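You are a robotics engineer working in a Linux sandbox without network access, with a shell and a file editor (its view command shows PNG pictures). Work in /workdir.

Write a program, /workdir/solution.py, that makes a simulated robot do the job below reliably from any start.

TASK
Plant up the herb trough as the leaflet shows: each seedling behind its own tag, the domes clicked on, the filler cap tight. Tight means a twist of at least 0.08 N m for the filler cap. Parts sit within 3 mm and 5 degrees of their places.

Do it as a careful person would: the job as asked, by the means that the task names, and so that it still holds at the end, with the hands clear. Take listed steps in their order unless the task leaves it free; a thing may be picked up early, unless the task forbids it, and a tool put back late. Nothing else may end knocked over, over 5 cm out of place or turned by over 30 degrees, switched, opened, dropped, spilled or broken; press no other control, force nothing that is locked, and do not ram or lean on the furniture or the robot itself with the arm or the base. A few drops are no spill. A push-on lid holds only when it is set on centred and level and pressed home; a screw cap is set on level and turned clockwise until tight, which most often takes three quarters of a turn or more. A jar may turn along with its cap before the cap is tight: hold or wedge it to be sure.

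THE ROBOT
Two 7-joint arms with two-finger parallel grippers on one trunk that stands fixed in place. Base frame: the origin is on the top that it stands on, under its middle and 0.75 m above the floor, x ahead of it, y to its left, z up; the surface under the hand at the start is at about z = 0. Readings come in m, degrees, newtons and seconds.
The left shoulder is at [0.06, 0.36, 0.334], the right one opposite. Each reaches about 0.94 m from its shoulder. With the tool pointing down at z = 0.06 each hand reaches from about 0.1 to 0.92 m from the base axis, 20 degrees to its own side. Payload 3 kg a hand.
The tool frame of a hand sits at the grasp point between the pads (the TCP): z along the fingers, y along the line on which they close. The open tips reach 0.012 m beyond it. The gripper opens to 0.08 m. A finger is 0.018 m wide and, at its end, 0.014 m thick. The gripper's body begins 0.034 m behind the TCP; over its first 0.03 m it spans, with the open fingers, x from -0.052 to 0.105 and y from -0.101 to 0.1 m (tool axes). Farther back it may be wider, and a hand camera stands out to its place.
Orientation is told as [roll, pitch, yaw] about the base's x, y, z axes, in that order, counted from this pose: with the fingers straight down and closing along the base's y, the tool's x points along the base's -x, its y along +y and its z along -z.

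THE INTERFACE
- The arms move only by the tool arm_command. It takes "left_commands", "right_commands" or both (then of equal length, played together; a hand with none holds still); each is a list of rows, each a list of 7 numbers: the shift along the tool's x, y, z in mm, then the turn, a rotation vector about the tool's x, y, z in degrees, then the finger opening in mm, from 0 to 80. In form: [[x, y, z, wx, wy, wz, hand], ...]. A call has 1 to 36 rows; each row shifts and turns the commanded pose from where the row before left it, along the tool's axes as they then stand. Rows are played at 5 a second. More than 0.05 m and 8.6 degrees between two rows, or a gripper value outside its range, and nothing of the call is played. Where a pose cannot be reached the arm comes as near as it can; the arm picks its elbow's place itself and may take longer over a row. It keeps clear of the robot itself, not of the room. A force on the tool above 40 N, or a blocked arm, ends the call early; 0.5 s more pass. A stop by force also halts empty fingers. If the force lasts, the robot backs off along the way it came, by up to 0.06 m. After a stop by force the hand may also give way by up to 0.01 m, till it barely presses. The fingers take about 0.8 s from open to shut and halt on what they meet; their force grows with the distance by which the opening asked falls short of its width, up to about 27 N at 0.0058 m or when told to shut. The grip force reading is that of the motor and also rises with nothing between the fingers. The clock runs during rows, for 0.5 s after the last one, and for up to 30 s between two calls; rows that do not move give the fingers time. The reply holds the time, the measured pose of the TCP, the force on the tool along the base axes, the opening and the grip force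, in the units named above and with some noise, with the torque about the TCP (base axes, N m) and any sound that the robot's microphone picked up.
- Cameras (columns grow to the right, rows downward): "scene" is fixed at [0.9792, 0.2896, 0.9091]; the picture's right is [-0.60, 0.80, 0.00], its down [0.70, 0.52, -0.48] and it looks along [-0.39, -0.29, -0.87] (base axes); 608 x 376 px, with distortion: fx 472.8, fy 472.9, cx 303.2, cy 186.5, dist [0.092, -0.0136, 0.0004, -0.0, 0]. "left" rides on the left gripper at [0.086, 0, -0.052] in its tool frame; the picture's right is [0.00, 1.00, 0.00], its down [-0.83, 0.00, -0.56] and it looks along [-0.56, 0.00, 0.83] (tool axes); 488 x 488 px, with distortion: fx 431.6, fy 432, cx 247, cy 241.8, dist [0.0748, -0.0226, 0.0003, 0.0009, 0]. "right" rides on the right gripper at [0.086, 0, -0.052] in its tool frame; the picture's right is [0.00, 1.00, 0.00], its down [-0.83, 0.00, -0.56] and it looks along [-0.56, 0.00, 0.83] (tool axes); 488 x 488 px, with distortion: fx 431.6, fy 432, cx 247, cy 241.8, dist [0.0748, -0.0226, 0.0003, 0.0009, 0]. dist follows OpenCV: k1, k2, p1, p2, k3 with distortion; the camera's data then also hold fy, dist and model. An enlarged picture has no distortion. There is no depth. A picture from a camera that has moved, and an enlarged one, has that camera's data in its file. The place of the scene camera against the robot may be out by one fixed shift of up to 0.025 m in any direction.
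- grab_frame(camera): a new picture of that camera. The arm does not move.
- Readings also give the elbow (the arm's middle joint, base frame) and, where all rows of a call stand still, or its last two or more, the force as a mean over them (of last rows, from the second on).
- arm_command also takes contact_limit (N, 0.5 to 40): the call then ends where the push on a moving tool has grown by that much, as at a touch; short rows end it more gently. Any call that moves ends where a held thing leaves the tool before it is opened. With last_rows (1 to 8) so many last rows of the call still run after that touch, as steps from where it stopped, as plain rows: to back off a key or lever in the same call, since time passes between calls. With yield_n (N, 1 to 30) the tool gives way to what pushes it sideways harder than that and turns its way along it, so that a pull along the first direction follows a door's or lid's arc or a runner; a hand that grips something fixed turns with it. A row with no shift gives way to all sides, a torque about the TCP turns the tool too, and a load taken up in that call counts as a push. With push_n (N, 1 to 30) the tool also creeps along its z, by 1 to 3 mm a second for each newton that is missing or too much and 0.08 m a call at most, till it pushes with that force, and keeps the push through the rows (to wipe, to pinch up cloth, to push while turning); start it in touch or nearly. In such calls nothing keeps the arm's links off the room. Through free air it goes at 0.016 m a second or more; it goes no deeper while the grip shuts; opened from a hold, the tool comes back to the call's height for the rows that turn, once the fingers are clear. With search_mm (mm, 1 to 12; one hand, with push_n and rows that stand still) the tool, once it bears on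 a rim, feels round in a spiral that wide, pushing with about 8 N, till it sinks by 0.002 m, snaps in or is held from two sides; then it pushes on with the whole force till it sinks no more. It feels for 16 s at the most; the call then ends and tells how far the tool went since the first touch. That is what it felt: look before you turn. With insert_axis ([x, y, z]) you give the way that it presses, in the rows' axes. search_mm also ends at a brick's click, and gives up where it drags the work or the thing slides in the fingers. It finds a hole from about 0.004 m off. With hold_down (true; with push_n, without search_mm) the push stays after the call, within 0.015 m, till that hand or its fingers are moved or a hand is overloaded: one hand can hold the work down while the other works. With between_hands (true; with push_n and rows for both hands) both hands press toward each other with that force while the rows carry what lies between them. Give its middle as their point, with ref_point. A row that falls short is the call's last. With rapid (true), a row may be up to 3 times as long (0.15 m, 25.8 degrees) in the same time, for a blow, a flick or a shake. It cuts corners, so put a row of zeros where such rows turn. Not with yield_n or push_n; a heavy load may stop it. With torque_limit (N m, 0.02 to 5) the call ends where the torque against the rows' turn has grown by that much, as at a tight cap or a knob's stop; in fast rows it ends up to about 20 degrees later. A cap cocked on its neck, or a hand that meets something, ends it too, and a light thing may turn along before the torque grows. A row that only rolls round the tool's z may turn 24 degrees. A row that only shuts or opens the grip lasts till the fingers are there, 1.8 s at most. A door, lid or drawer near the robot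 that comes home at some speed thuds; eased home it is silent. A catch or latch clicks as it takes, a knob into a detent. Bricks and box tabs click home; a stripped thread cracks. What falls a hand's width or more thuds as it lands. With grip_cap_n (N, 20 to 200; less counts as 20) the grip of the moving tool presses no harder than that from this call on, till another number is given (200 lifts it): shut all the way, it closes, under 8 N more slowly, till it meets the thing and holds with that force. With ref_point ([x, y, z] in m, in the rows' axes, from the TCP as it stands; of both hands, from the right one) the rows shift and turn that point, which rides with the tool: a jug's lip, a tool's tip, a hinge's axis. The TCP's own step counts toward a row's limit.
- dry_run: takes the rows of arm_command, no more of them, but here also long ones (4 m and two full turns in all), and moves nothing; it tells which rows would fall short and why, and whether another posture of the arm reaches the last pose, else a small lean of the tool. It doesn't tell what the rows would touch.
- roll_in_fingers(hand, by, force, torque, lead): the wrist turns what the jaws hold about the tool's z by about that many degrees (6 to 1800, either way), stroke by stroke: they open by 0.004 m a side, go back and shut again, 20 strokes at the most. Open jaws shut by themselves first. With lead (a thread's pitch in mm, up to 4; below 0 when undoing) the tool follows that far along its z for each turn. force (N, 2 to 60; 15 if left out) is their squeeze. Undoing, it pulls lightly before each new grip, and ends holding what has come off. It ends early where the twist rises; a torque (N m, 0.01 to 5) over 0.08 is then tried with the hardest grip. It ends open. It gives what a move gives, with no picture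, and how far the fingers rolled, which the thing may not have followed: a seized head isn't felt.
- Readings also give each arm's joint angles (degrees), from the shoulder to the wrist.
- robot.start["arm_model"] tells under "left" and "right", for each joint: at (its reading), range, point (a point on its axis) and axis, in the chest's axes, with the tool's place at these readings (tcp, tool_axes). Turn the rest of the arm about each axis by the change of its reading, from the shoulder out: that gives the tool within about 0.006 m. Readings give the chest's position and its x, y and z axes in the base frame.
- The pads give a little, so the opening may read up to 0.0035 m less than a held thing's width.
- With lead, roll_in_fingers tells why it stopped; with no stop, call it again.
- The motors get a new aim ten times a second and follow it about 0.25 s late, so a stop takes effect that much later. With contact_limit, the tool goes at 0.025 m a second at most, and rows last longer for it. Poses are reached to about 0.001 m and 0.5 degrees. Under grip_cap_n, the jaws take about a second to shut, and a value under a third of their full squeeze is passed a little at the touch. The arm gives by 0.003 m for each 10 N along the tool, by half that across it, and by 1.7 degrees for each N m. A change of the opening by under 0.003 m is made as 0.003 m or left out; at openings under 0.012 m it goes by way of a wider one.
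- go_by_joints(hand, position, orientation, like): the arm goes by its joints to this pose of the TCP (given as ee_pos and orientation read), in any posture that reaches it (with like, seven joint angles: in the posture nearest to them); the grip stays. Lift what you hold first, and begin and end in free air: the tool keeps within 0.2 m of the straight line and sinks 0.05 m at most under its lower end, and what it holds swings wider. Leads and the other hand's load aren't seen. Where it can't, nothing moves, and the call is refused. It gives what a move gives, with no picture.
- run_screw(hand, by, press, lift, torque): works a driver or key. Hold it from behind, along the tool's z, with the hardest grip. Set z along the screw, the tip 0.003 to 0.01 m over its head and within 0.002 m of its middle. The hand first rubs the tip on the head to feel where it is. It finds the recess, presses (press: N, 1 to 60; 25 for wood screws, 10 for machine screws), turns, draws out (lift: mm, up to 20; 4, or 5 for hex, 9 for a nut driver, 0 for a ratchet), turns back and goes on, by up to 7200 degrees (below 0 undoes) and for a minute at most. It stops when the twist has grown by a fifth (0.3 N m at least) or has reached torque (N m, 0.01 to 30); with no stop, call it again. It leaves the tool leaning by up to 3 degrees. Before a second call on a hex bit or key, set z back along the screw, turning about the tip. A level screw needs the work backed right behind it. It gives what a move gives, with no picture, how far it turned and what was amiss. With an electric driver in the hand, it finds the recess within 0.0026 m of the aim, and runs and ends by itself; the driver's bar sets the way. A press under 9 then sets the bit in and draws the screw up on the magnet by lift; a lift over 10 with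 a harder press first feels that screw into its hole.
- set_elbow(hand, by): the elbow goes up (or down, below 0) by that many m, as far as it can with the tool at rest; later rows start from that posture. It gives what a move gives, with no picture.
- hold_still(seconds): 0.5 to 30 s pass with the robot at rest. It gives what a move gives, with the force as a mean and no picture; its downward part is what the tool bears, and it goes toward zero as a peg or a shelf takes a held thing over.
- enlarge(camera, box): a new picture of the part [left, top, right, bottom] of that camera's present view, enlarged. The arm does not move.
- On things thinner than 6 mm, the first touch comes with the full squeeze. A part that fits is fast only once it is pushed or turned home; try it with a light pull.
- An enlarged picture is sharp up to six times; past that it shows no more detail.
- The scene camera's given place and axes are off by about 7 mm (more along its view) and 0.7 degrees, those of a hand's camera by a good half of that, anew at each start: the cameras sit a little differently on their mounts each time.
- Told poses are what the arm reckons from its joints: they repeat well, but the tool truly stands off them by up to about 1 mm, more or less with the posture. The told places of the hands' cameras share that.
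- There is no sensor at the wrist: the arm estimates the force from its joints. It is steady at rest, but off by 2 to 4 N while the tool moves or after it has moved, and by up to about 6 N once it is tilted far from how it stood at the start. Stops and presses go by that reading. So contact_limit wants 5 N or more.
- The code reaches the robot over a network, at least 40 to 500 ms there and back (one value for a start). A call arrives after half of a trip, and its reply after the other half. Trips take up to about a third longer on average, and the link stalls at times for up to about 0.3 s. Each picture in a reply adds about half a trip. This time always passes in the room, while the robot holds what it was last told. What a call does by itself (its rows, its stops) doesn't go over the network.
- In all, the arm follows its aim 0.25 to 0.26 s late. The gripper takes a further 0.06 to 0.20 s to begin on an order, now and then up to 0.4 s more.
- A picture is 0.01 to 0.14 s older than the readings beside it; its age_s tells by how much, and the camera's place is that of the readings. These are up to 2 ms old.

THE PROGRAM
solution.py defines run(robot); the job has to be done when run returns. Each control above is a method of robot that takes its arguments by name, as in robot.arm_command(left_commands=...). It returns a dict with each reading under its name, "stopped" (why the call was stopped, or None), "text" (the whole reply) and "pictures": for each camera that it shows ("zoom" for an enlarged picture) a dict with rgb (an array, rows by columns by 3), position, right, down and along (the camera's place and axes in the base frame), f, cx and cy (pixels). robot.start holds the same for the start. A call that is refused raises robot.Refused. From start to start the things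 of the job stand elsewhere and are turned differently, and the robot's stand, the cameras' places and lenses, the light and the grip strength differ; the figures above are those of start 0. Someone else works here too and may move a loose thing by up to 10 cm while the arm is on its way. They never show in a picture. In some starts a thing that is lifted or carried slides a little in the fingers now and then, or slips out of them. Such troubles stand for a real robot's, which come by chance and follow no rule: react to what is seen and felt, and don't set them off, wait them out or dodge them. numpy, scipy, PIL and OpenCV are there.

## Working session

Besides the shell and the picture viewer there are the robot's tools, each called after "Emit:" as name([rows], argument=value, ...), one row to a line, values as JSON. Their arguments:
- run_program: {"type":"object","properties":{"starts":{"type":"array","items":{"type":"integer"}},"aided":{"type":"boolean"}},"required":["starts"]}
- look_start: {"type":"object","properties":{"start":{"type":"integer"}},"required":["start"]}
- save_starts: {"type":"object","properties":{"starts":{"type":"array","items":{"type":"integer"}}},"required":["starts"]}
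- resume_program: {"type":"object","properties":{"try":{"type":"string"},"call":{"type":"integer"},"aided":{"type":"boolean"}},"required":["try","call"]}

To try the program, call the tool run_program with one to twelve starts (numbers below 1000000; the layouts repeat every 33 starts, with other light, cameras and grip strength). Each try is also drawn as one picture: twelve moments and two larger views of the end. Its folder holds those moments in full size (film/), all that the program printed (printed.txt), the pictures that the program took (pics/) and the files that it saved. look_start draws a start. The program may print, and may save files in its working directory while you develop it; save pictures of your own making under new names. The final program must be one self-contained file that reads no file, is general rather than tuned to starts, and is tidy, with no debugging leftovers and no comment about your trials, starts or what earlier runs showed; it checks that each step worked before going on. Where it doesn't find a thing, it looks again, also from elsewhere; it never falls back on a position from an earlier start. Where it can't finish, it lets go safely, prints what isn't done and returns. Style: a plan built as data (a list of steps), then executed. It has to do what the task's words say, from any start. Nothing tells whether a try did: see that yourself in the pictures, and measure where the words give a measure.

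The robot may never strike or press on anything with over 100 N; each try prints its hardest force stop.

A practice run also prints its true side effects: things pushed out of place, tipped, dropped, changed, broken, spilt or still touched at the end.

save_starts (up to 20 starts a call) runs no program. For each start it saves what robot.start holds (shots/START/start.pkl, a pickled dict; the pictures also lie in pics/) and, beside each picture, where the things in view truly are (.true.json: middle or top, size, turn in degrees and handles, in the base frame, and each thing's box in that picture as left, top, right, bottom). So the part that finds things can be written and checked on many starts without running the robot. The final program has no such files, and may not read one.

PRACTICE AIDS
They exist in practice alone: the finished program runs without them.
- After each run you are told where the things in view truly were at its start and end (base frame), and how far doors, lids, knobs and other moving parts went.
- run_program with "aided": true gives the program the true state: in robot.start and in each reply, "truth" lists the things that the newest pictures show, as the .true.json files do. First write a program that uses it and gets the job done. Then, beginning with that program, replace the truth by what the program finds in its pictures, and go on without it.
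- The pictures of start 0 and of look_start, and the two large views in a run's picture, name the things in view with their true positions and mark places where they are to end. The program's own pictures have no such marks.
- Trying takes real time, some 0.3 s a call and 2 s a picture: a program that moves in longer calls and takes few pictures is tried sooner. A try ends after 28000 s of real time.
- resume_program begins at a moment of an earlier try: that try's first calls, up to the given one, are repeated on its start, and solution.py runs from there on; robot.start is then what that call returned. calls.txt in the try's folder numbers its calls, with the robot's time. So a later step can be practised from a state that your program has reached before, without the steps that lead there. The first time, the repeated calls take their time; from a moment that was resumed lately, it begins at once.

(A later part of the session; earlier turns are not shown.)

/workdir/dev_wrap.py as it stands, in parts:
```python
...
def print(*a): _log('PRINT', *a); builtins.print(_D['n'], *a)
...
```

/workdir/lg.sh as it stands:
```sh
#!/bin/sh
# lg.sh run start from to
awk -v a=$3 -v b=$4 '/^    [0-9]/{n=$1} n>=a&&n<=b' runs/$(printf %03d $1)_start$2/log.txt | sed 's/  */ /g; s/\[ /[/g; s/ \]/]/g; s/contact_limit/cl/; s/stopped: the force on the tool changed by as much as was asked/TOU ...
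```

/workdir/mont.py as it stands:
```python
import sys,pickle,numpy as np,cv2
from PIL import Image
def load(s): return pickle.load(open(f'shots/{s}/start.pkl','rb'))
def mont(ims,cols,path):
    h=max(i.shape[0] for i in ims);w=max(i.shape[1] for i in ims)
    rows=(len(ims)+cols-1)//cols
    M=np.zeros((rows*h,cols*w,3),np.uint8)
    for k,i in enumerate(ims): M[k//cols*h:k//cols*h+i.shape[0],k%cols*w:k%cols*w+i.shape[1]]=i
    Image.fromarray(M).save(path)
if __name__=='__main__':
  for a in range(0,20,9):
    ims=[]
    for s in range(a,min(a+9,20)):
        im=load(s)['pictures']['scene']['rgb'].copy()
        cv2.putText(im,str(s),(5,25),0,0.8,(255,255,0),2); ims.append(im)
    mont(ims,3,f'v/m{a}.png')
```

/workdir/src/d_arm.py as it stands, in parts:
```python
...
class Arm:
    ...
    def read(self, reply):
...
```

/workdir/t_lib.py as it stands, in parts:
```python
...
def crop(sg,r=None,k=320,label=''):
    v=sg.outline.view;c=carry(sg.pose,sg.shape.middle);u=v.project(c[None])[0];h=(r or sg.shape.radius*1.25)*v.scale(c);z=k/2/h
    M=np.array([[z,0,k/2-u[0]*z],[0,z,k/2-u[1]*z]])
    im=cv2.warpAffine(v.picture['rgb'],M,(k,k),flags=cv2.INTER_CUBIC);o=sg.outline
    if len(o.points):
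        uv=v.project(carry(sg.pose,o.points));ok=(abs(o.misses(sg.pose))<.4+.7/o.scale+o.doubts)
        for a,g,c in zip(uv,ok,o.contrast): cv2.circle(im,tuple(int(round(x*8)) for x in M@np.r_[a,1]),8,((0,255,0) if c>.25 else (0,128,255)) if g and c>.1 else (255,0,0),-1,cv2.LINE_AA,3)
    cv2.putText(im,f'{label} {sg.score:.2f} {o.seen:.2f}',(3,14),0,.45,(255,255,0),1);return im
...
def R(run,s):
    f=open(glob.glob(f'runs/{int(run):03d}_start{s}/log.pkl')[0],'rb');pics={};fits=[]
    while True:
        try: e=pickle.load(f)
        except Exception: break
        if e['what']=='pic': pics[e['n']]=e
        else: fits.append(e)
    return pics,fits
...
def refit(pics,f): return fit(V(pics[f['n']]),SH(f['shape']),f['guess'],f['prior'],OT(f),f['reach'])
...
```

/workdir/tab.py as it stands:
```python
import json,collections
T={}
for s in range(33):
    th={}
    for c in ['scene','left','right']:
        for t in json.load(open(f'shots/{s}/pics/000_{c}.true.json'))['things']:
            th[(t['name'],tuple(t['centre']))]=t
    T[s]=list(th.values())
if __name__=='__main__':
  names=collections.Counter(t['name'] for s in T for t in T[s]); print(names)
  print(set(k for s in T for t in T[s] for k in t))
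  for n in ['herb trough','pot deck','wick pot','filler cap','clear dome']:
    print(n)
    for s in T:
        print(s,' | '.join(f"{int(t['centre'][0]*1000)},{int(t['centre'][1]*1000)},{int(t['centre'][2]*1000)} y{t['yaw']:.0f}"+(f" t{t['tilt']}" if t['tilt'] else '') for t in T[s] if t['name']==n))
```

View /workdir/v/a.png

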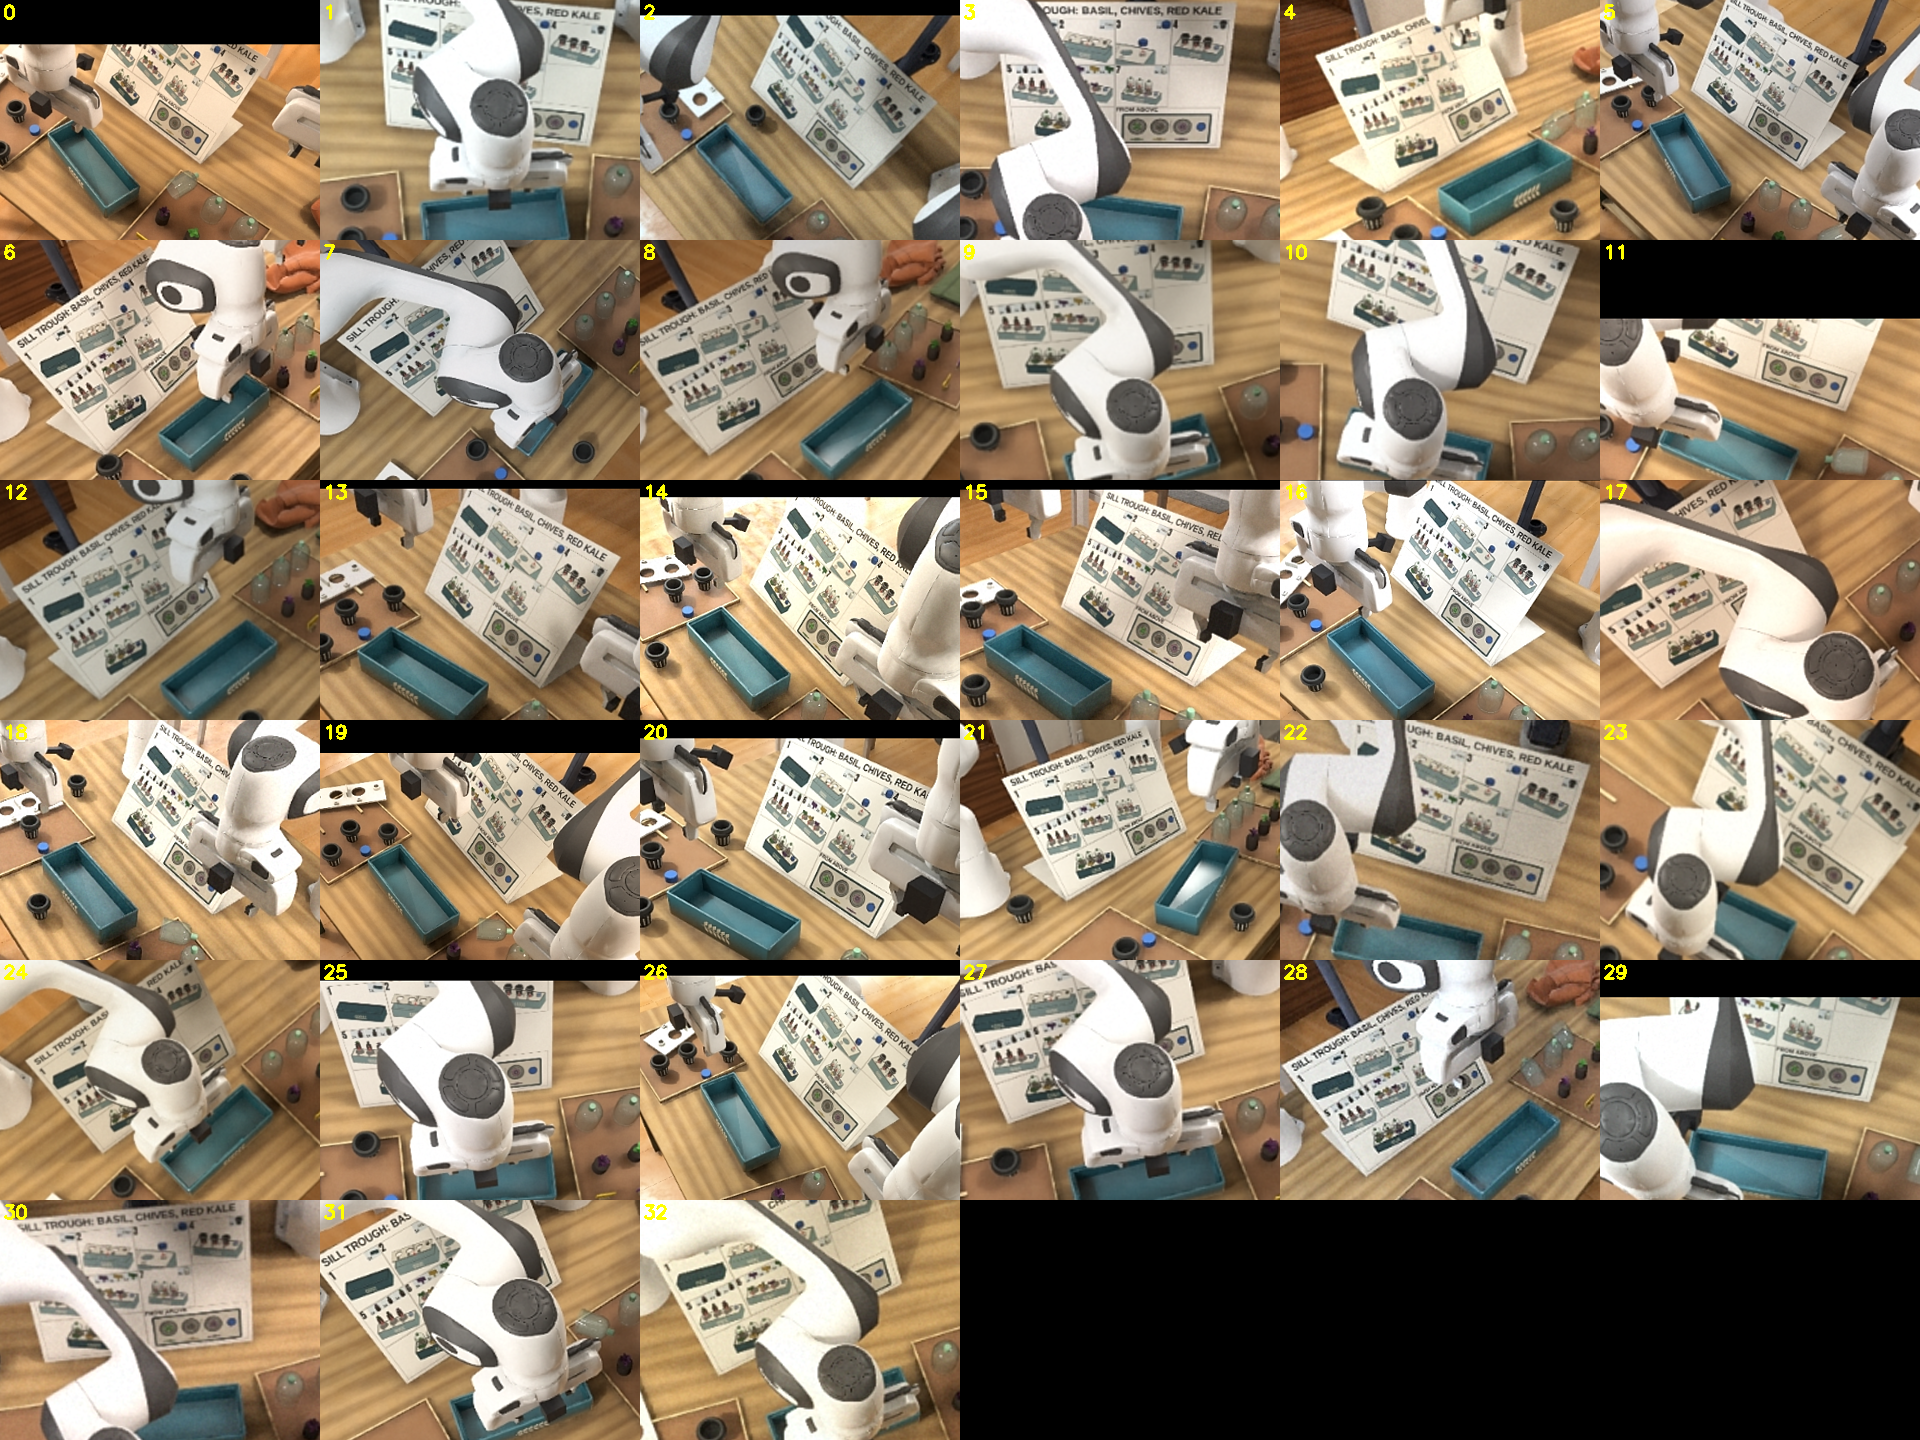

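```bash
cd /workdir; grep -n "PRINT\|STEP" runs/022_start22/log.txt | tail -12; ./lg.sh 22 22 362 412 170 | grep -v "dry\|^>" | sed 's/stopped in row \([0-9]*\) ([a-z]* hand): the force on the tool changed by as much as was asked/TOUCH\1/' | cut -c1-140 | grep -v "fit [0-9]* deck"
```

```text
386:STEP 6 chive seedling call 176 t458 r558
428:STEP 7 red kale seedling call 199 t507 r614
470:STEP 8 basil tag call 222 t560 r671
518:STEP 9 chive tag call 247 t617 r738
567:STEP 10 red kale tag call 272 t672 r812
616:STEP 11 dome call 297 t726 r881
674:STEP 12 dome call 325 t789 r981
693:PRINT dome: the hand met something on its way to the dome
787:PRINT dome: the dome did not snap on
822:PRINT dome: the dome did not snap on
848:STEP 13 dome call 420 t1021 r1406
937:PRINT All done.
 362 r 13 {'cl': 6} [436. -398.2 90.9] [-1.7 -55.1 91.5] F [-0.2 -4.4 -2.6] w12.9 g28.7 stops so far: 1 | stopped in row 13 (right hand): th
 363 r 3 [435.9 -398.1 90.9] [-1.7 -55.1 91.5] F [-0.3 -4.2 -3.] w33.9 g0.0 stops so far: 1
 364 r 4 [435.3 -397.4 170.7] [-1.8 -55. 91.4] F [0.8 -3.6 -2.8] w33.9 g0.1 stops so far: 1
 365 r 35 [476.4 -401.3 238.6] [0. 34.1 -5.8] F [-3.8 -1.3 2.4] w33.9 g0.1 stops so far: 1
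 scene dome [434.7 -396.8 4.4] y92.0 l[0.5 -0.]
 369 r 29 [435.9 -398.2 143.9] [0.1 -0.6 92.2] F [-0.6 -1.4 1.] w33.9 g0.1 stops so far: 1
 fit 370 dome 0.98 1.00 n171 [435.1 -398.3 5.6] y91.0 l[0.2 -0.] d [0.4 -1.5 0.4] ERR [0.1 -0.5 0.1] ty-118 tt0
 fit 370 dome 0.99 1.00 n171 [435.1 -398.4 5.5] y90.7 l[0.1 -0.1] d [0. -0. -0.1] ERR [0.1 -0.5 0.] ty-118 tt0
 371 r 8 {'cl': 8} [435.2 -397.9 113.6] [-0.4 0.2 92.3] F [0.4 -0.6 1.3] w33.9 g0.0 stops so far: 1
 fit 372 dome 0.96 1.00 n177 [435. -398.2 5.6] y90.5 l[0.1 -0.] d [-0.1 0.1 0.6] ERR [0. -0.3 0.1] ty-118 tt0
 fit 372 dome 0.96 1.00 n176 [435.1 -398.2 5.7] y90.7 l[0.2 -0.] d [0. 0. 0.1] ERR [0. -0.3 0.2] ty-118 tt0
 373 r 6 {'cl': 8} [434.8 -398.2 89.6] [0.1 0.3 91.8] F [-0.5 -2.3 0.2] w33.9 g0.1 stops so far: 1
 374 r 3 [434.8 -398. 89.7] [0.1 0.3 91.8] F [-0.6 -2.3 0.1] w12.9 g28.5 stops so far: 1
 375 r 6 {'cl': 30} [435. -397.7 110.7] [0.3 -0.2 91.8] F [1.6 -2.1 1.8] w12.9 g28.7 stops so far: 1
 376 r 3 [435.5 -398.4 133.8] [-0.3 -0.2 91.8] F [0.5 -1.8 -1.] w12.9 g29.1 stops so far: 1
 held 377 ERR [0.1 -0.1 0.1] ty-118 tt1
 fit 377 dome 0.93 0.59 n118 [436.3 -398. 49.4] y91.8 l[0.4 -0.5] d [-0. -0. -0.1] ERR [-0.1 -0.3 -0.1] ty-118 tt1
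 378 r 23 [518.1 -177.3 226.7] [0.6 0.1 76.] F [0.7 -1.3 0.4] w12.9 g29.6 stops so far: 1
 held 379 ERR [-0.6 -0.8 0.1] ty-134 tt0
 fit 379 dome 0.88 0.59 n118 [517.2 -177.7 142.7] y76.0 l[0.1 0.3] d [-0. -0. 0.1] ERR [-0.6 -0.8 0.2] ty-134 tt0
 fit 379 pot 1.00 0.59 n119 [517.4 -175.9 22.8] y91.4 l[0. 0.4] d [0.3 0.4 -0.] ERR [-0.4 0.1 1.3] ty59 tt0
 380 r 3 [519.2 -175.5 207.2] [0.6 0.1 75.9] F [0.8 -1.2 -0.4] w12.9 g28.8 stops so far: 1
 held 381 ERR [-0.4 -0.9 0.5] ty-134 tt0
 fit 381 dome 0.85 0.59 n119 [518.5 -175.9 123.1] y76.0 l[0.1 0.2] d [0. -0.1 0.1] ERR [-0.4 -1. 0.6] ty-134 tt0
 fit 381 dome 0.82 0.58 n112 [521. -165.3 123.3] y76.0 l[7.7 -1.6] d [-0.6 -2.3 -0.7] ERR [0.9 4.1 0.4] ty-134 tt0
 fit 381 dome 0.91 0.58 n115 [520. -170.1 123.] y76.0 l[4.3 -0.9] d [0.1 0.1 -0.2] ERR [0.4 1.8 0.4] ty-134 tt0
 fit 381 dome 0.85 0.59 n119 [518.5 -175.9 123.2] y76.0 l[0.2 0.2] d [0.1 -0.1 0.2] ERR [-0.4 -1.1 0.7] ty-134 tt0
 fit 381 pot 1.00 0.47 n95 [517.6 -175.8 22.8] y91.3 l[0.1 0.4] d [0. -0.1 -0.] ERR [-0.2 0.1 1.3] ty59 tt0
 382 r 11 {'cl': 7} [518.7 -175.9 162.9] [0.6 0.2 77.] F [0.5 -1.5 -0.3] w12.9 g29.0 stops so far: 1
 383 r 20 {'cl': 20} [519.8 -173.4 149.4] [0.6 0.2 76.4] F [-3. -3.4 8.9] w12.9 g28.7 stops so far: 1
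 384 r 3 [520.2 -173.3 149.2] [0.6 0.1 76.5] F [-3.5 -2.8 12.9] w12.9 g29.3 stops so far: 1
 385 r 3 [520.3 -173.1 148.9] [0.4 0. 76.5] F [-2.7 -3.1 17.4] w12.9 g29.2 stops so far: 1
 386 r 3 [520.4 -173.3 148.9] [0.4 -0.1 76.5] F [-4.3 -3.2 22.3] w12.9 g29.0 stops so far: 1
 387 r 3 [520.5 -173.2 148.4] [0.3 -0.1 76.5] F [-5. -4.1 26.3] w12.9 g28.9 stops so far: 1
 388 r 3 [520.8 -172.8 147.1] [0.3 -0.2 76.5] F [-5.3 -5.2 28.7] w12.9 g29.6 stops so far: 1
 389 r 5 [519.8 -172.9 147.6] [0.4 0. 76.5] F [0. -2.8 8.2] w12.9 g28.3 stops so far: 1
PRINT dome: the dome did not snap on
 390 r 5 [518.8 -173.1 206.8] [0.7 0.2 76.4] F [-0.4 -0.9 1.1] w12.9 g28.9 stops so far: 1
 391 r 4 [519.4 -175.7 226.6] [0.6 0.2 76.5] F [-0.3 -0.4 0.] w12.9 g29.6 stops so far: 1
 held 392 ERR [0.1 -0.1 -1.6] ty-133 tt2
 fit 392 dome 0.89 0.58 n119 [519.2 -175.8 143.5] y76.5 l[0.2 0.] d [0.4 0.2 1.6] ERR [0.3 0. -0.] ty-133 tt2
 fit 392 pot 0.40 0.62 n128 [517.6 -178.4 22.8] y91.3 l[0.1 0.4] d [-0.1 0.4 0.] ERR [0.8 -2.4 1.3] ty58 tt0
 393 r 3 [517.7 -178.4 205.6] [1. 0.4 76.4] F [-1. -0.9 1.6] w12.9 g28.9 stops so far: 1
 held 394 ERR [1. 0.3 -0.2] ty-133 tt2
 fit 394 dome 0.92 0.59 n120 [516.9 -178.6 123.4] y76.5 l[0.2 0.3] d [0.2 0.1 0.1] ERR [1.1 0.3 -0.1] ty-133 tt2
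 fit 394 pot 1.00 0.41 n84 [517.5 -175.3 22.7] y91.2 l[0.1 0.4] d [-0.1 0.8 -0.] ERR [0.6 0.7 1.2] ty58 tt0
 395 r 2 [519.6 -174.8 204.4] [1.1 0.4 76.5] F [-0.5 -2.3 2.2] w12.9 g29.1 stops so far: 1
 held 396 ERR [0.9 0.5 0.4] ty-133 tt2
 fit 396 dome 0.93 0.58 n119 [518.7 -175.4 121.9] y76.5 l[0.3 0.3] d [0. 0. 0.1] ERR [0.9 0.4 0.4] ty-133 tt2
 fit 396 pot 0.99 0.48 n96 [517.4 -175.2 22.6] y91.1 l[0.2 0.3] d [-0.1 -0.3 -0.] ERR [0.6 0.7 1.1] ty58 tt0
 397 r 2 [518.7 -175.3 204.5] [1. 0.4 76.] F [-0.7 -2.1 1.1] w12.9 g28.7 stops so far: 1
 held 398 ERR [0.8 0.1 0.4] ty-134 tt2
 fit 398 dome 0.94 0.58 n119 [517.7 -175.7 122.] y76.0 l[0.4 0.2] d [0.1 0. 0.1] ERR [0.9 0.1 0.5] ty-134 tt2
 fit 398 pot 0.99 0.47 n94 [517.4 -175.2 22.6] y91.1 l[0.2 0.3] d [-0. 0.1 -0.] ERR [0.5 0.7 1.1] ty58 tt0
 399 r 11 {'cl': 7} [518. -174.4 161.7] [0.8 0.8 76.] F [-1.2 -3.6 1.6] w12.9 g29.9 stops so far: 1
 400 r 21 {'cl': 20} [519.6 -174.3 147.3] [1.1 0.9 76.] F [-3.1 -2.7 11.5] w12.9 g28.4 stops so far: 1
 401 r 3 [520.1 -174.5 147.3] [1. 0.8 76.] F [-5.6 -4.6 19.4] w12.9 g28.9 stops so far: 1
 402 r 3 [520.7 -174.1 147.3] [1. 0.8 76.] F [-5.9 -4.6 20.9] w12.9 g29.3 stops so far: 1
 403 r 3 [520.5 -174.4 147.] [0.9 0.7 76.] F [-5.6 -4.3 25.2] w12.9 g28.9 stops so far: 1
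 404 r 3 [520.6 -174.4 146.9] [0.9 0.5 76.] F [-7.4 -3.7 30.4] w12.9 g29.0 stops so far: 1
 405 r 3 [520.7 -174.5 146.8] [0.9 0.5 76.] F [-9.1 -5.3 35.6] w12.9 g28.5 stops so far: 1
 406 r 6 [520.6 -174.4 147.] [1. 0.7 76.1] F [-1. -0.3 10.] w12.9 g28.7 stops so far: 1
PRINT dome: the dome did not snap on
 407 r 5 [519.1 -174.9 204.4] [1.2 1. 76.] F [-1.2 -2.7 0.4] w12.9 g29.0 stops so far: 1
 408 r 4 [518.8 -175.3 224.4] [0.6 0.7 76.] F [-1.2 -1.3 0.] w12.9 g29.1 stops so far: 1
 held 409 ERR [0.6 -0. -0.7] ty-134 tt2
 fit 409 dome 0.93 0.58 n118 [518.8 -175.9 142.3] y76.1 l[0.1 -0.2] d [0.1 0.1 0.5] ERR [0.6 -0. -0.2] ty-134 tt2
 fit 409 pot 1.00 0.59 n122 [516.6 -175.9 22.2] y90.9 l[0.3 0.3] d [0.1 -0.7 -0.] ERR [-0.3 -0. 0.7] ty58 tt0
 410 r 3 [518.3 -175.2 204.1] [1.1 0.9 76.] F [-0.4 -0.3 0.2] w12.9 g28.8 stops so far: 1
 held 411 ERR [0.6 -0.2 0.8] ty-133 tt2
 fit 411 dome 0.94 0.57 n117 [517.5 -175.9 122.3] y76.1 l[0.2 0.2] d [0.1 0.2 0.] ERR [0.7 -0.1 0.8] ty-133 tt2
 fit 411 pot 1.00 0.47 n95 [516.8 -175.7 22.2] y90.9 l[0.3 0.2] d [0. -0.1 -0.] ERR [-0.1 0.2 0.7] ty58 tt0
 412 r 11 {'cl': 7} [518.6 -174.8 160.9] [1.1 1. 76.] F [0.3 -1.9 -0.4] w12.9 g29.5 stops so far: 1
```

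```bash
cd /workdir && cat > t12.py <<'E'
import re,glob,sys,numpy as np
np.set_printoptions(precision=1,suppress=True)
def vec(s): return np.array([float(x) for x in s.split()])
for f in sorted(sum([glob.glob(f'runs/{int(r):03d}_*/log.txt') for r in sys.argv[1:]],[])):
    L=open(f).read().split('\n');pot=dome=tcp=None;on=False
    for l in L:
        m=re.match(r'\s+fit \d+ (pot|dome) (\S+) \S+ n\d+ \[(.*?)\] .*?l\[(.*?)\].*?(?:ERR \[(.*?)\]|$)',l)
        if m:
            e=vec(m[5]) if m[5] else np.zeros(3)
            if m[1]=='pot': pot=vec(m[3])-e+np.r_[vec(m[4])[::-1]*(1,-1)*.46,0]
            elif fresh: dome=vec(m[3])-e+np.r_[vec(m[4])[::-1]*(1,-1)*.72,0]-tcp;fresh=False
        m=re.match(r"\s+(\d+) arm_ (\w) \d+ (\{.*?\})? ?\[(.*?)\] \[(.*?)\] F \[(.*?)\] w(\S+)",l)
        if m:
            tcp=vec(m[4]);fresh=True
            if m[3] and ': 20' in m[3]: on=True;print('\n',f[5:-8],m[1],m[2],(last+dome-pot)[:2],end=' ')
            if on:
                print('|',(tcp+dome-pot)[:2],tcp[2],vec(m[6]).round().astype(int),'SNAP' if 'snap' in l else '',end='')
                if 'snap' in l or tcp[2]>170: on=False
            last=tcp
E
python t12.py 17 18 19 20 21 22 | sed 's/  */ /g; s/\[ /[/g; s/ \]/]/g'
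```

```text
 021_start5 355 r [-2. -1.1] | [-0.7 -0.7] 153.0 [0 -1 0] SNAP
 022_start21 326 r [0.7 1.2] | [1.7 2.1] 147.2 [-1 0 2] SNAP
 022_start21 350 l [-0. -1.] | [0.9 -1.5] 147.3 [-2 1 13] | [1.4 -1.1] 146.3 [-3 3 17] SNAP
 022_start21 374 l [-0.6 -0.8] | [-0.3 -1.2] 147.8 [0 1 16] | [0.4 -2.1] 147.1 [-1 0 19] | [-0.2 -1.2] 146.6 [-6 1 22] SNAP
 022_start22 319 r [0.1 -0.7] | [1.5 -0.2] 147.9 [-3 -4 14] | [2.3 -0.] 147.7 [-2 -3 19] | [2.4 -0.4] 147.6 [-6 -5 22] SNAP
 022_start22 383 r [0.6 0.6] | [1.7 3.1] 149.4 [-3 -3 9] | [2.1 3.2] 149.2 [-4 -3 13] | [2.2 3.4] 148.9 [-3 -3 17] | [2.3 3.2] 148.9 [-4 -3 22] | [2.4 3.3] 148.4 [-5 -4 26] | [2.7 3.7] 147.1 [-5 -5 29] | [1.7 3.6] 147.6 [0 -3 8] | [0.7 3.4] 206.8 [0 -1 1] 
 022_start22 400 r [-0.8 0.8] | [0.8 0.9] 147.3 [-3 -3 12] | [1.3 0.7] 147.3 [-6 -5 19] | [1.9 1.1] 147.3 [-6 -5 21] | [1.7 0.8] 147.0 [-6 -4 25] | [1.8 0.8] 146.9 [-7 -4 30] | [1.9 0.7] 146.8 [-9 -5 36] | [1.8 0.8] 147.0 [-1 0 10] | [0.3 0.3] 204.4 [-1 -3 0] 
 022_start22 413 r [0.3 0.5] | [0.3 0.8] 146.7 [-2 -4 13] | [0.4 0.8] 146.7 [-4 -5 18] | [0.6 0.9] 146.7 [-6 -5 23] | [1. 0.6] 146.3 [-11 -6 28] SNAP
 022_start22 462 r [2.5 1.4] | [3. 1.5] 148.6 [-2 -1 12] | [3.5 1.8] 148.3 [-2 -1 16] | [3. 1.7] 147.5 [-5 -4 18] SNAP
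 022_start4 314 l [-0.1 -1.9] | [0.6 -1.9] 149.3 [-1 2 12] | [0.8 -2.6] 149.0 [-1 2 15] | [1.1 -2.5] 148.8 [-3 5 21] SNAP
 022_start4 341 l [-2.4 -0.9] | [0.8 -1.7] 148.9 [-3 2 15] | [1.6 -2.1] 148.6 [-5 3 18] | [1.7 -2.3] 148.7 [-6 5 23] | [1.8 -2.2] 148.6 [-7 6 28] | [1.5 -2.2] 147.8 [-7 7 31] | [1.9 -1.8] 146.5 [-7 9 32] SNAP
 022_start8 294 l [-1.4 -2.3] | [-0.7 -1.4] 148.4 [-3 1 15] | [-0.3 -1.5] 148.1 [-4 0 18] | [-0.5 -0.9] 147.1 [-4 4 19] SNAP
 022_start8 319 l [-0. -1.2] | [0.3 -1.8] 148.2 [-1 2 9] | [1.3 -2.1] 148.1 [-2 3 13] | [1.6 -2.2] 148.1 [-2 4 18] | [1.5 -2.5] 147.0 [-3 5 21] | [1.2 -1.2] 145.7 [-4 6 24] SNAP
 022_start8 346 l [1. -0.9] | [2.3 -1.5] 146.9 [-2 1 14] | [1.9 -1.1] 146.6 [-6 4 19] SNAP
 022_start9 314 r [0.7 1.4] | [0. 2.6] 148.2 [-1 -1 14] | [0. 2.] 147.5 [-2 -3 16] SNAP
 022_start9 344 l [-0.7 0.6] | [-0.2 -0.7] 148.2 [-3 3 15] | [-0.2 -0.] 147.3 [-4 5 18] SNAP
 022_start9 389 l [0.9 -1.4] | [2.4 -2.3] 150.1 [-2 1 15] | [2. -1.3] 149.4 [-5 6 20] SNAP
```

```bash
cd /workdir && cat > x_press.py <<'E'
import numpy as np
np.set_printoptions(precision=1, suppress=True)
def run(robot):
    def go(rows, **k):
        r = robot.arm_command(right_commands=[list(x)+[0]*(7-len(x)) for x in rows], **k)
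        ex=[l for l in r['text'].split('\n') if not l.startswith(('left_','right_','time','chest','stops')) and l.strip() and 'truth' not in l and 'joints allow' not in l]
        print(k, np.array(r['right_ee_pos'])*1000, r['right_orientation'], r['right_contact_force'], r['right_moment'], ' '.join(ex)[-150:])
        return r
    def tr():
        r=robot.grab_frame(camera='right')
        print([(t['name'][-4:],t['centre'],t['tilt']) for t in r['truth'] if abs(t['centre'][1]+.176)<.01 and abs(t['centre'][0]-.518)<.01])
    go([(0,0,1)]*18, contact_limit=6);tr()
    for _ in range(3):
        r=go([(0,0,0)]*8, **OPT);tr()
        if 'snap' in r['text']: break
OPT=dict(push_n=28)
E
cp x_press.py solution.py
```

```text
(no output)
```

Emit:
resume_program(try="022_start22", call=382, aided=true)

```text
start 22: the program ran to its end; ended at 959 s after 4 calls; force stops 0; side effects: herb dome0 is still touched; picture: runs/023_start22/film.png
truly, at the start (base frame, m): herb trough middle [0.525, -0.154, 0.031], turned 91.0 degrees; pot deck middle [0.409, -0.526, 0.025], turned -3.0 degrees; wick pot middle [0.638, -0.408, 0.032], turned 32.0 degrees; basil seedling middle [0.564, 0.151, 0.036], turned 91.0 degrees; basil tag middle [0.642, 0.238, 0.025], turned 91.0 degrees; wick pot middle [0.518, -0.436, 0.032], turned 84.0 degrees; chive seedling middle [0.549, 0.25, 0.038], turned 105.0 degrees; chive tag middle [0.646, 0.068, 0.025], turned 91.0 degrees; red kale seedling middle [0.566, 0.066, 0.035], turned 91.0 degrees; red kale tag middle [0.644, 0.153, 0.025], turned 91.0 degrees; filler cap middle [0.532, -0.359, 0.013], turned -117.0 degrees; clear dome middle [0.477, 0.051, 0.034], turned 166.0 degrees; clear dome middle [0.469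, 0.149, 0.047], turned 91.0 degrees; clear dome middle [0.474, 0.251, 0.034], turned -9.0 degrees; parts tray middle [0.554, 0.151, 0.012], turned 91.0 degrees; folded shorts middle [0.569, 0.563, 0.024], turned 88.0 degrees
truly, at the end (base frame, m): herb trough middle [0.525, -0.155, 0.031], turned 91.0 degrees; pot deck middle [0.526, -0.156, 0.067], turned 91.0 degrees; wick pot middle [0.519, -0.175, 0.048], turned 59.0 degrees; basil seedling middle [0.52, -0.246, 0.079], turned 9.0 degrees; basil tag middle [0.566, -0.245, 0.07], turned 90.0 degrees; wick pot middle [0.517, -0.106, 0.048], turned 121.0 degrees; chive seedling middle [0.518, -0.175, 0.081], turned -36.0 degrees; chive tag middle [0.565, -0.175, 0.07], turned 92.0 degrees; wick pot middle [0.52, -0.246, 0.048], turned -56.0 degrees; red kale seedling middle [0.517, -0.107, 0.078], turned 150.0 degrees; red kale tag middle [0.563, -0.105, 0.07], turned 90.0 degrees; filler cap middle [0.516, -0.048, 0.069], turned 71.0 degrees; clear dome middle [0.519, -0.175, 0.105], turned -133.0 degrees; clear dome middle [0.52, -0.246, 0.105], turned 53.0 degrees; clear dome middle [0.475, 0.247, 0.034], turned -98.0 degrees; herb trough leaflet middle [0.251, -0.123, 0.133], turned 90.0 degrees
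{'contact_limit': 6} [ 519.1 -175.5  149.7] [0.6, 0.2, 76.9] [0.0, -1.6, 1.2] [0.26, 0.14, 0.13] ow 18 (right hand): the force on the tool changed by as much as was asked; the commanded pose now lies on the row's line, as far along as the tool got
[(' pot', [0.518, -0.175, 0.048], 0), ('ling', [0.518, -0.176, 0.081], 0), ('dome', [0.519, -0.175, 0.106], 0)]
{'push_n': 28} [ 519.7 -174.8  146.5] [0.4, -0.1, 77.0] [-8.1, -4.7, 26.4] [0.16, 0.08, 0.1] heard: snap
[(' pot', [0.519, -0.175, 0.048], 0), ('ling', [0.518, -0.175, 0.081], 0), ('dome', [0.519, -0.175, 0.105], 1)]
```

```bash
cd /workdir && sed 's/^OPT=.*/OPT=dict(push_n=28, yield_n=2)/' x_press.py > solution.py
```

```text
(no output)
```

Emit:
resume_program(try="022_start22", call=382, aided=true)

```text
start 22: the program ran to its end; ended at 959 s after 4 calls; force stops 0; side effects: herb dome0 is still touched; picture: runs/024_start22/film.png
truly, at the start (base frame, m): herb trough middle [0.525, -0.154, 0.031], turned 91.0 degrees; pot deck middle [0.409, -0.526, 0.025], turned -3.0 degrees; wick pot middle [0.638, -0.408, 0.032], turned 32.0 degrees; basil seedling middle [0.564, 0.151, 0.036], turned 91.0 degrees; basil tag middle [0.642, 0.238, 0.025], turned 91.0 degrees; wick pot middle [0.518, -0.436, 0.032], turned 84.0 degrees; chive seedling middle [0.549, 0.25, 0.038], turned 105.0 degrees; chive tag middle [0.646, 0.068, 0.025], turned 91.0 degrees; red kale seedling middle [0.566, 0.066, 0.035], turned 91.0 degrees; red kale tag middle [0.644, 0.153, 0.025], turned 91.0 degrees; filler cap middle [0.532, -0.359, 0.013], turned -117.0 degrees; clear dome middle [0.477, 0.051, 0.034], turned 166.0 degrees; clear dome middle [0.469, 0.149, 0.047], turned 91.0 degrees;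 clear dome middle [0.474, 0.251, 0.034], turned -9.0 degrees; parts tray middle [0.554, 0.151, 0.012], turned 91.0 degrees; folded shorts middle [0.569, 0.563, 0.024], turned 88.0 degrees
truly, at the end (base frame, m): herb trough middle [0.525, -0.155, 0.031], turned 91.0 degrees; pot deck middle [0.526, -0.156, 0.067], turned 91.0 degrees; wick pot middle [0.519, -0.175, 0.048], turned 59.0 degrees; basil seedling middle [0.52, -0.246, 0.079], turned 9.0 degrees; basil tag middle [0.566, -0.246, 0.07], turned 90.0 degrees; wick pot middle [0.517, -0.106, 0.048], turned 121.0 degrees; chive seedling middle [0.518, -0.176, 0.081], turned -36.0 degrees; chive tag middle [0.565, -0.175, 0.07], turned 92.0 degrees; wick pot middle [0.52, -0.246, 0.048], turned -56.0 degrees; red kale seedling middle [0.517, -0.107, 0.078], turned 150.0 degrees; red kale tag middle [0.563, -0.105, 0.07], turned 90.0 degrees; filler cap middle [0.516, -0.048, 0.069], turned 71.0 degrees; clear dome middle [0.519, -0.175, 0.105], turned -133.0 degrees; clear dome middle [0.52, -0.246, 0.105], turned 53.0 degrees; clear dome middle [0.475, 0.247, 0.034], turned -98.0 degrees; herb trough leaflet middle [0.251, -0.123, 0.133], turned 90.0 degrees
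{'contact_limit': 6} [ 519.1 -175.5  149.7] [0.6, 0.2, 76.9] [0.0, -1.6, 1.2] [0.26, 0.14, 0.13] ow 18 (right hand): the force on the tool changed by as much as was asked; the commanded pose now lies on the row's line, as far along as the tool got
[(' pot', [0.518, -0.175, 0.048], 0), ('ling', [0.518, -0.176, 0.081], 0), ('dome', [0.519, -0.175, 0.106], 0)]
{'push_n': 28, 'yield_n': 2} [ 519.  -175.5  147. ] [0.0, -0.3, 77.0] [-1.7, -1.7, 25.9] [0.3, -0.01, 0.1] heard: snap
[(' pot', [0.519, -0.175, 0.048], 0), ('ling', [0.518, -0.176, 0.081], 0), ('dome', [0.519, -0.175, 0.105], 0)]
```

```bash
cd /workdir; grep -n "PRINT\|STEP" runs/022_start4/log.txt | tail -12; awk '/^STEP 9 /,/^STEP 10 /' runs/022_start4/log.txt | grep "held\|chive tag\|PRINT" | sed 's/  */ /g; s/\[ /[/g; s/ \]/]/g' | cut -c1-130 | head -40
```

```text
434:STEP 7 red kale seedling call 191 t466 r635
478:STEP 8 basil tag call 213 t506 r680
521:STEP 9 chive tag call 236 t554 r745
560:PRINT chive tag: the chive tag did not go down into its seat
586:STEP 10 red kale tag call 269 t620 r868
631:STEP 11 dome call 293 t669 r948
689:STEP 12 dome call 320 t721 r1029
751:STEP 13 dome call 350 t778 r1137
764:PRINT dome: the hand met something on its way to the dome
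779:PRINT dome: the hand met something on its way to the dome
794:PRINT dome: the hand met something on its way to the dome
798:PRINT Not done: dome
STEP 9 chive tag call 236 t554 r745
> fit_part chive tag(-20.0, -38.0, -9) t554 r745
> choose chive tag t561 r750
> pick left chive tag t561 r751
 fit 242 chive tag+ 0.97 1.00 n70 [606.8 195.8 6.5] y87.9 l[0.2 3.5] d [-0.6 0.5 0.] ERR [-1.1 0.7 0.5] ty88 tt0
 fit 242 chive tag+ 0.96 1.00 n70 [606.7 195.9 6.5] y88.0 l[0. 3.6] d [-0.1 0.1 0.] ERR [-1.1 0.8 0.5] ty88 tt0
 fit 244 chive tag+ 0.95 1.00 n70 [606.3 195.7 6.6] y87.7 l[-0.3 4.5] d [-0.4 -0.1 0.] ERR [-1.2 0.8 0.5] ty88 tt0
 fit 244 chive tag+ 0.93 1.00 n70 [606.1 195.4 6.6] y87.8 l[-0.6 4.7] d [-0.2 -0.3 0.] ERR [-1.3 0.7 0.5] ty88 tt0
 held 249 ERR [0. 0.8 0.6] ty88 tt5
 fit 249 chive tag 0.77 0.59 n50 [606.7 195.4 53.3] y87.7 l[-0.7 4.9] d [0.3 -0.2 0.6] ERR [0.3 0.6 1.3] ty88 tt5
 fit 249 chive tag 1.00 0.48 n41 [606.4 190. 52.7] y88.0 l[-9.6 5.3] d [0.1 -0. -0.5] ERR [0.1 -1.9 0.4] ty88 tt5
 fit 249 chive tag 1.00 0.44 n39 [606.3 186.4 52.9] y88.3 l[-15.4 5.5] d [0.1 0.1 1.9] ERR [0.1 -3.6 0.1] ty88 tt5
 fit 249 chive tag 1.00 0.52 n45 [606.4 192.3 52.2] y87.8 l[-5.8 5.2] d [0.1 -0.8 -0.6] ERR [0.1 -0.8 0.1] ty88 tt5
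> set_in left chive tag(-20.0, -38.0, -9) t580 r768
 held 251 ERR [-0.1 -2.2 -0.7] ty88 tt10
 fit 251 chive tag 1.00 0.48 n41 [551.8 -66.3 94.4] y88.3 l[-0.1 0.3] d [-0. -0. 0.1] ERR [-0.1 -2.3 -0.6] ty88 tt10
 held 253 ERR [-0.4 -2.2 -0.5] ty88 tt10
 fit 253 chive tag 1.00 0.49 n42 [551.5 -66.2 73.5] y88.3 l[-0.1 0.4] d [-0. 0. 0.] ERR [-0.4 -2.1 -0.5] ty88 tt10
 255 arm_ l 3 {'push_n': 10, 'search_mm': 4} [552.9 -59.8 96.8] [-0.3 9.3 -91.3] F [1. 0. 2.] w2.3 g43.9 the left tool went since 
PRINT chive tag: the chive tag did not go down into its seat
> set_in left chive tag(-20.0, -38.0, -9) t600 r819
 held 259 ERR [0.3 -2.1 -0.2] ty88 tt9
 fit 259 chive tag 1.00 0.48 n41 [551.1 -66.4 94.9] y88.1 l[-0.7 0.5] d [-0. -0. 0.1] ERR [0.3 -2.2 -0.1] ty88 tt9
 held 261 ERR [0.6 -2.4 -0.4] ty88 tt10
 fit 261 chive tag 1.00 0.49 n42 [550.7 -66.3 73.3] y87.7 l[-0.1 -0.2] d [0.1 0.1 -0.3] ERR [0.7 -2.2 -0.7] ty88 tt10
 held 263 ERR [0.5 -1.4 -0.7] ty88 tt10
 fit 263 chive tag 1.00 0.49 n42 [550.5 -67.4 73.7] y87.7 l[0.2 0.] d [0. -0.1 0.3] ERR [0.5 -1.5 -0.3] ty88 tt10
 265 arm_ l 3 {'push_n': 10, 'search_mm': 4} [550. -69.2 93.1] [0.5 7.9 -92.] F [1.4 -1.1 2.1] w2.3 g44.3 the left tool went since
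> check_seated left chive tag chive tag(-20.0, -38.0, -9) t620 r868
 fit 269 chive tag 0.97 0.87 n74 [549.8 -65.1 51.7] y87.7 l[-0.3 1.1] d [-0.8 0.6 -0.2] ERR [0.1 0.9 0.7] ty88 tt0
```

```bash
cd /workdir && python - <<'E'
from t_lib import *
ims=[]
for s in (4,8,9,21,22):
    pics,fits=R(22,s);seen=set()
    for f in fits:
        if f['ctx']=='sight_load' and 'tag' in f['shape'] and f['n'] not in seen:
            seen.add(f['n'])
            if s==4 or len(seen)%3==2: ims.append(crop(refit(pics,f),r=26,k=240,label=f"{s}/{f['n']}"))
mont(ims[:32],8,'v/a.png')
E
```

```text
(no output)
```

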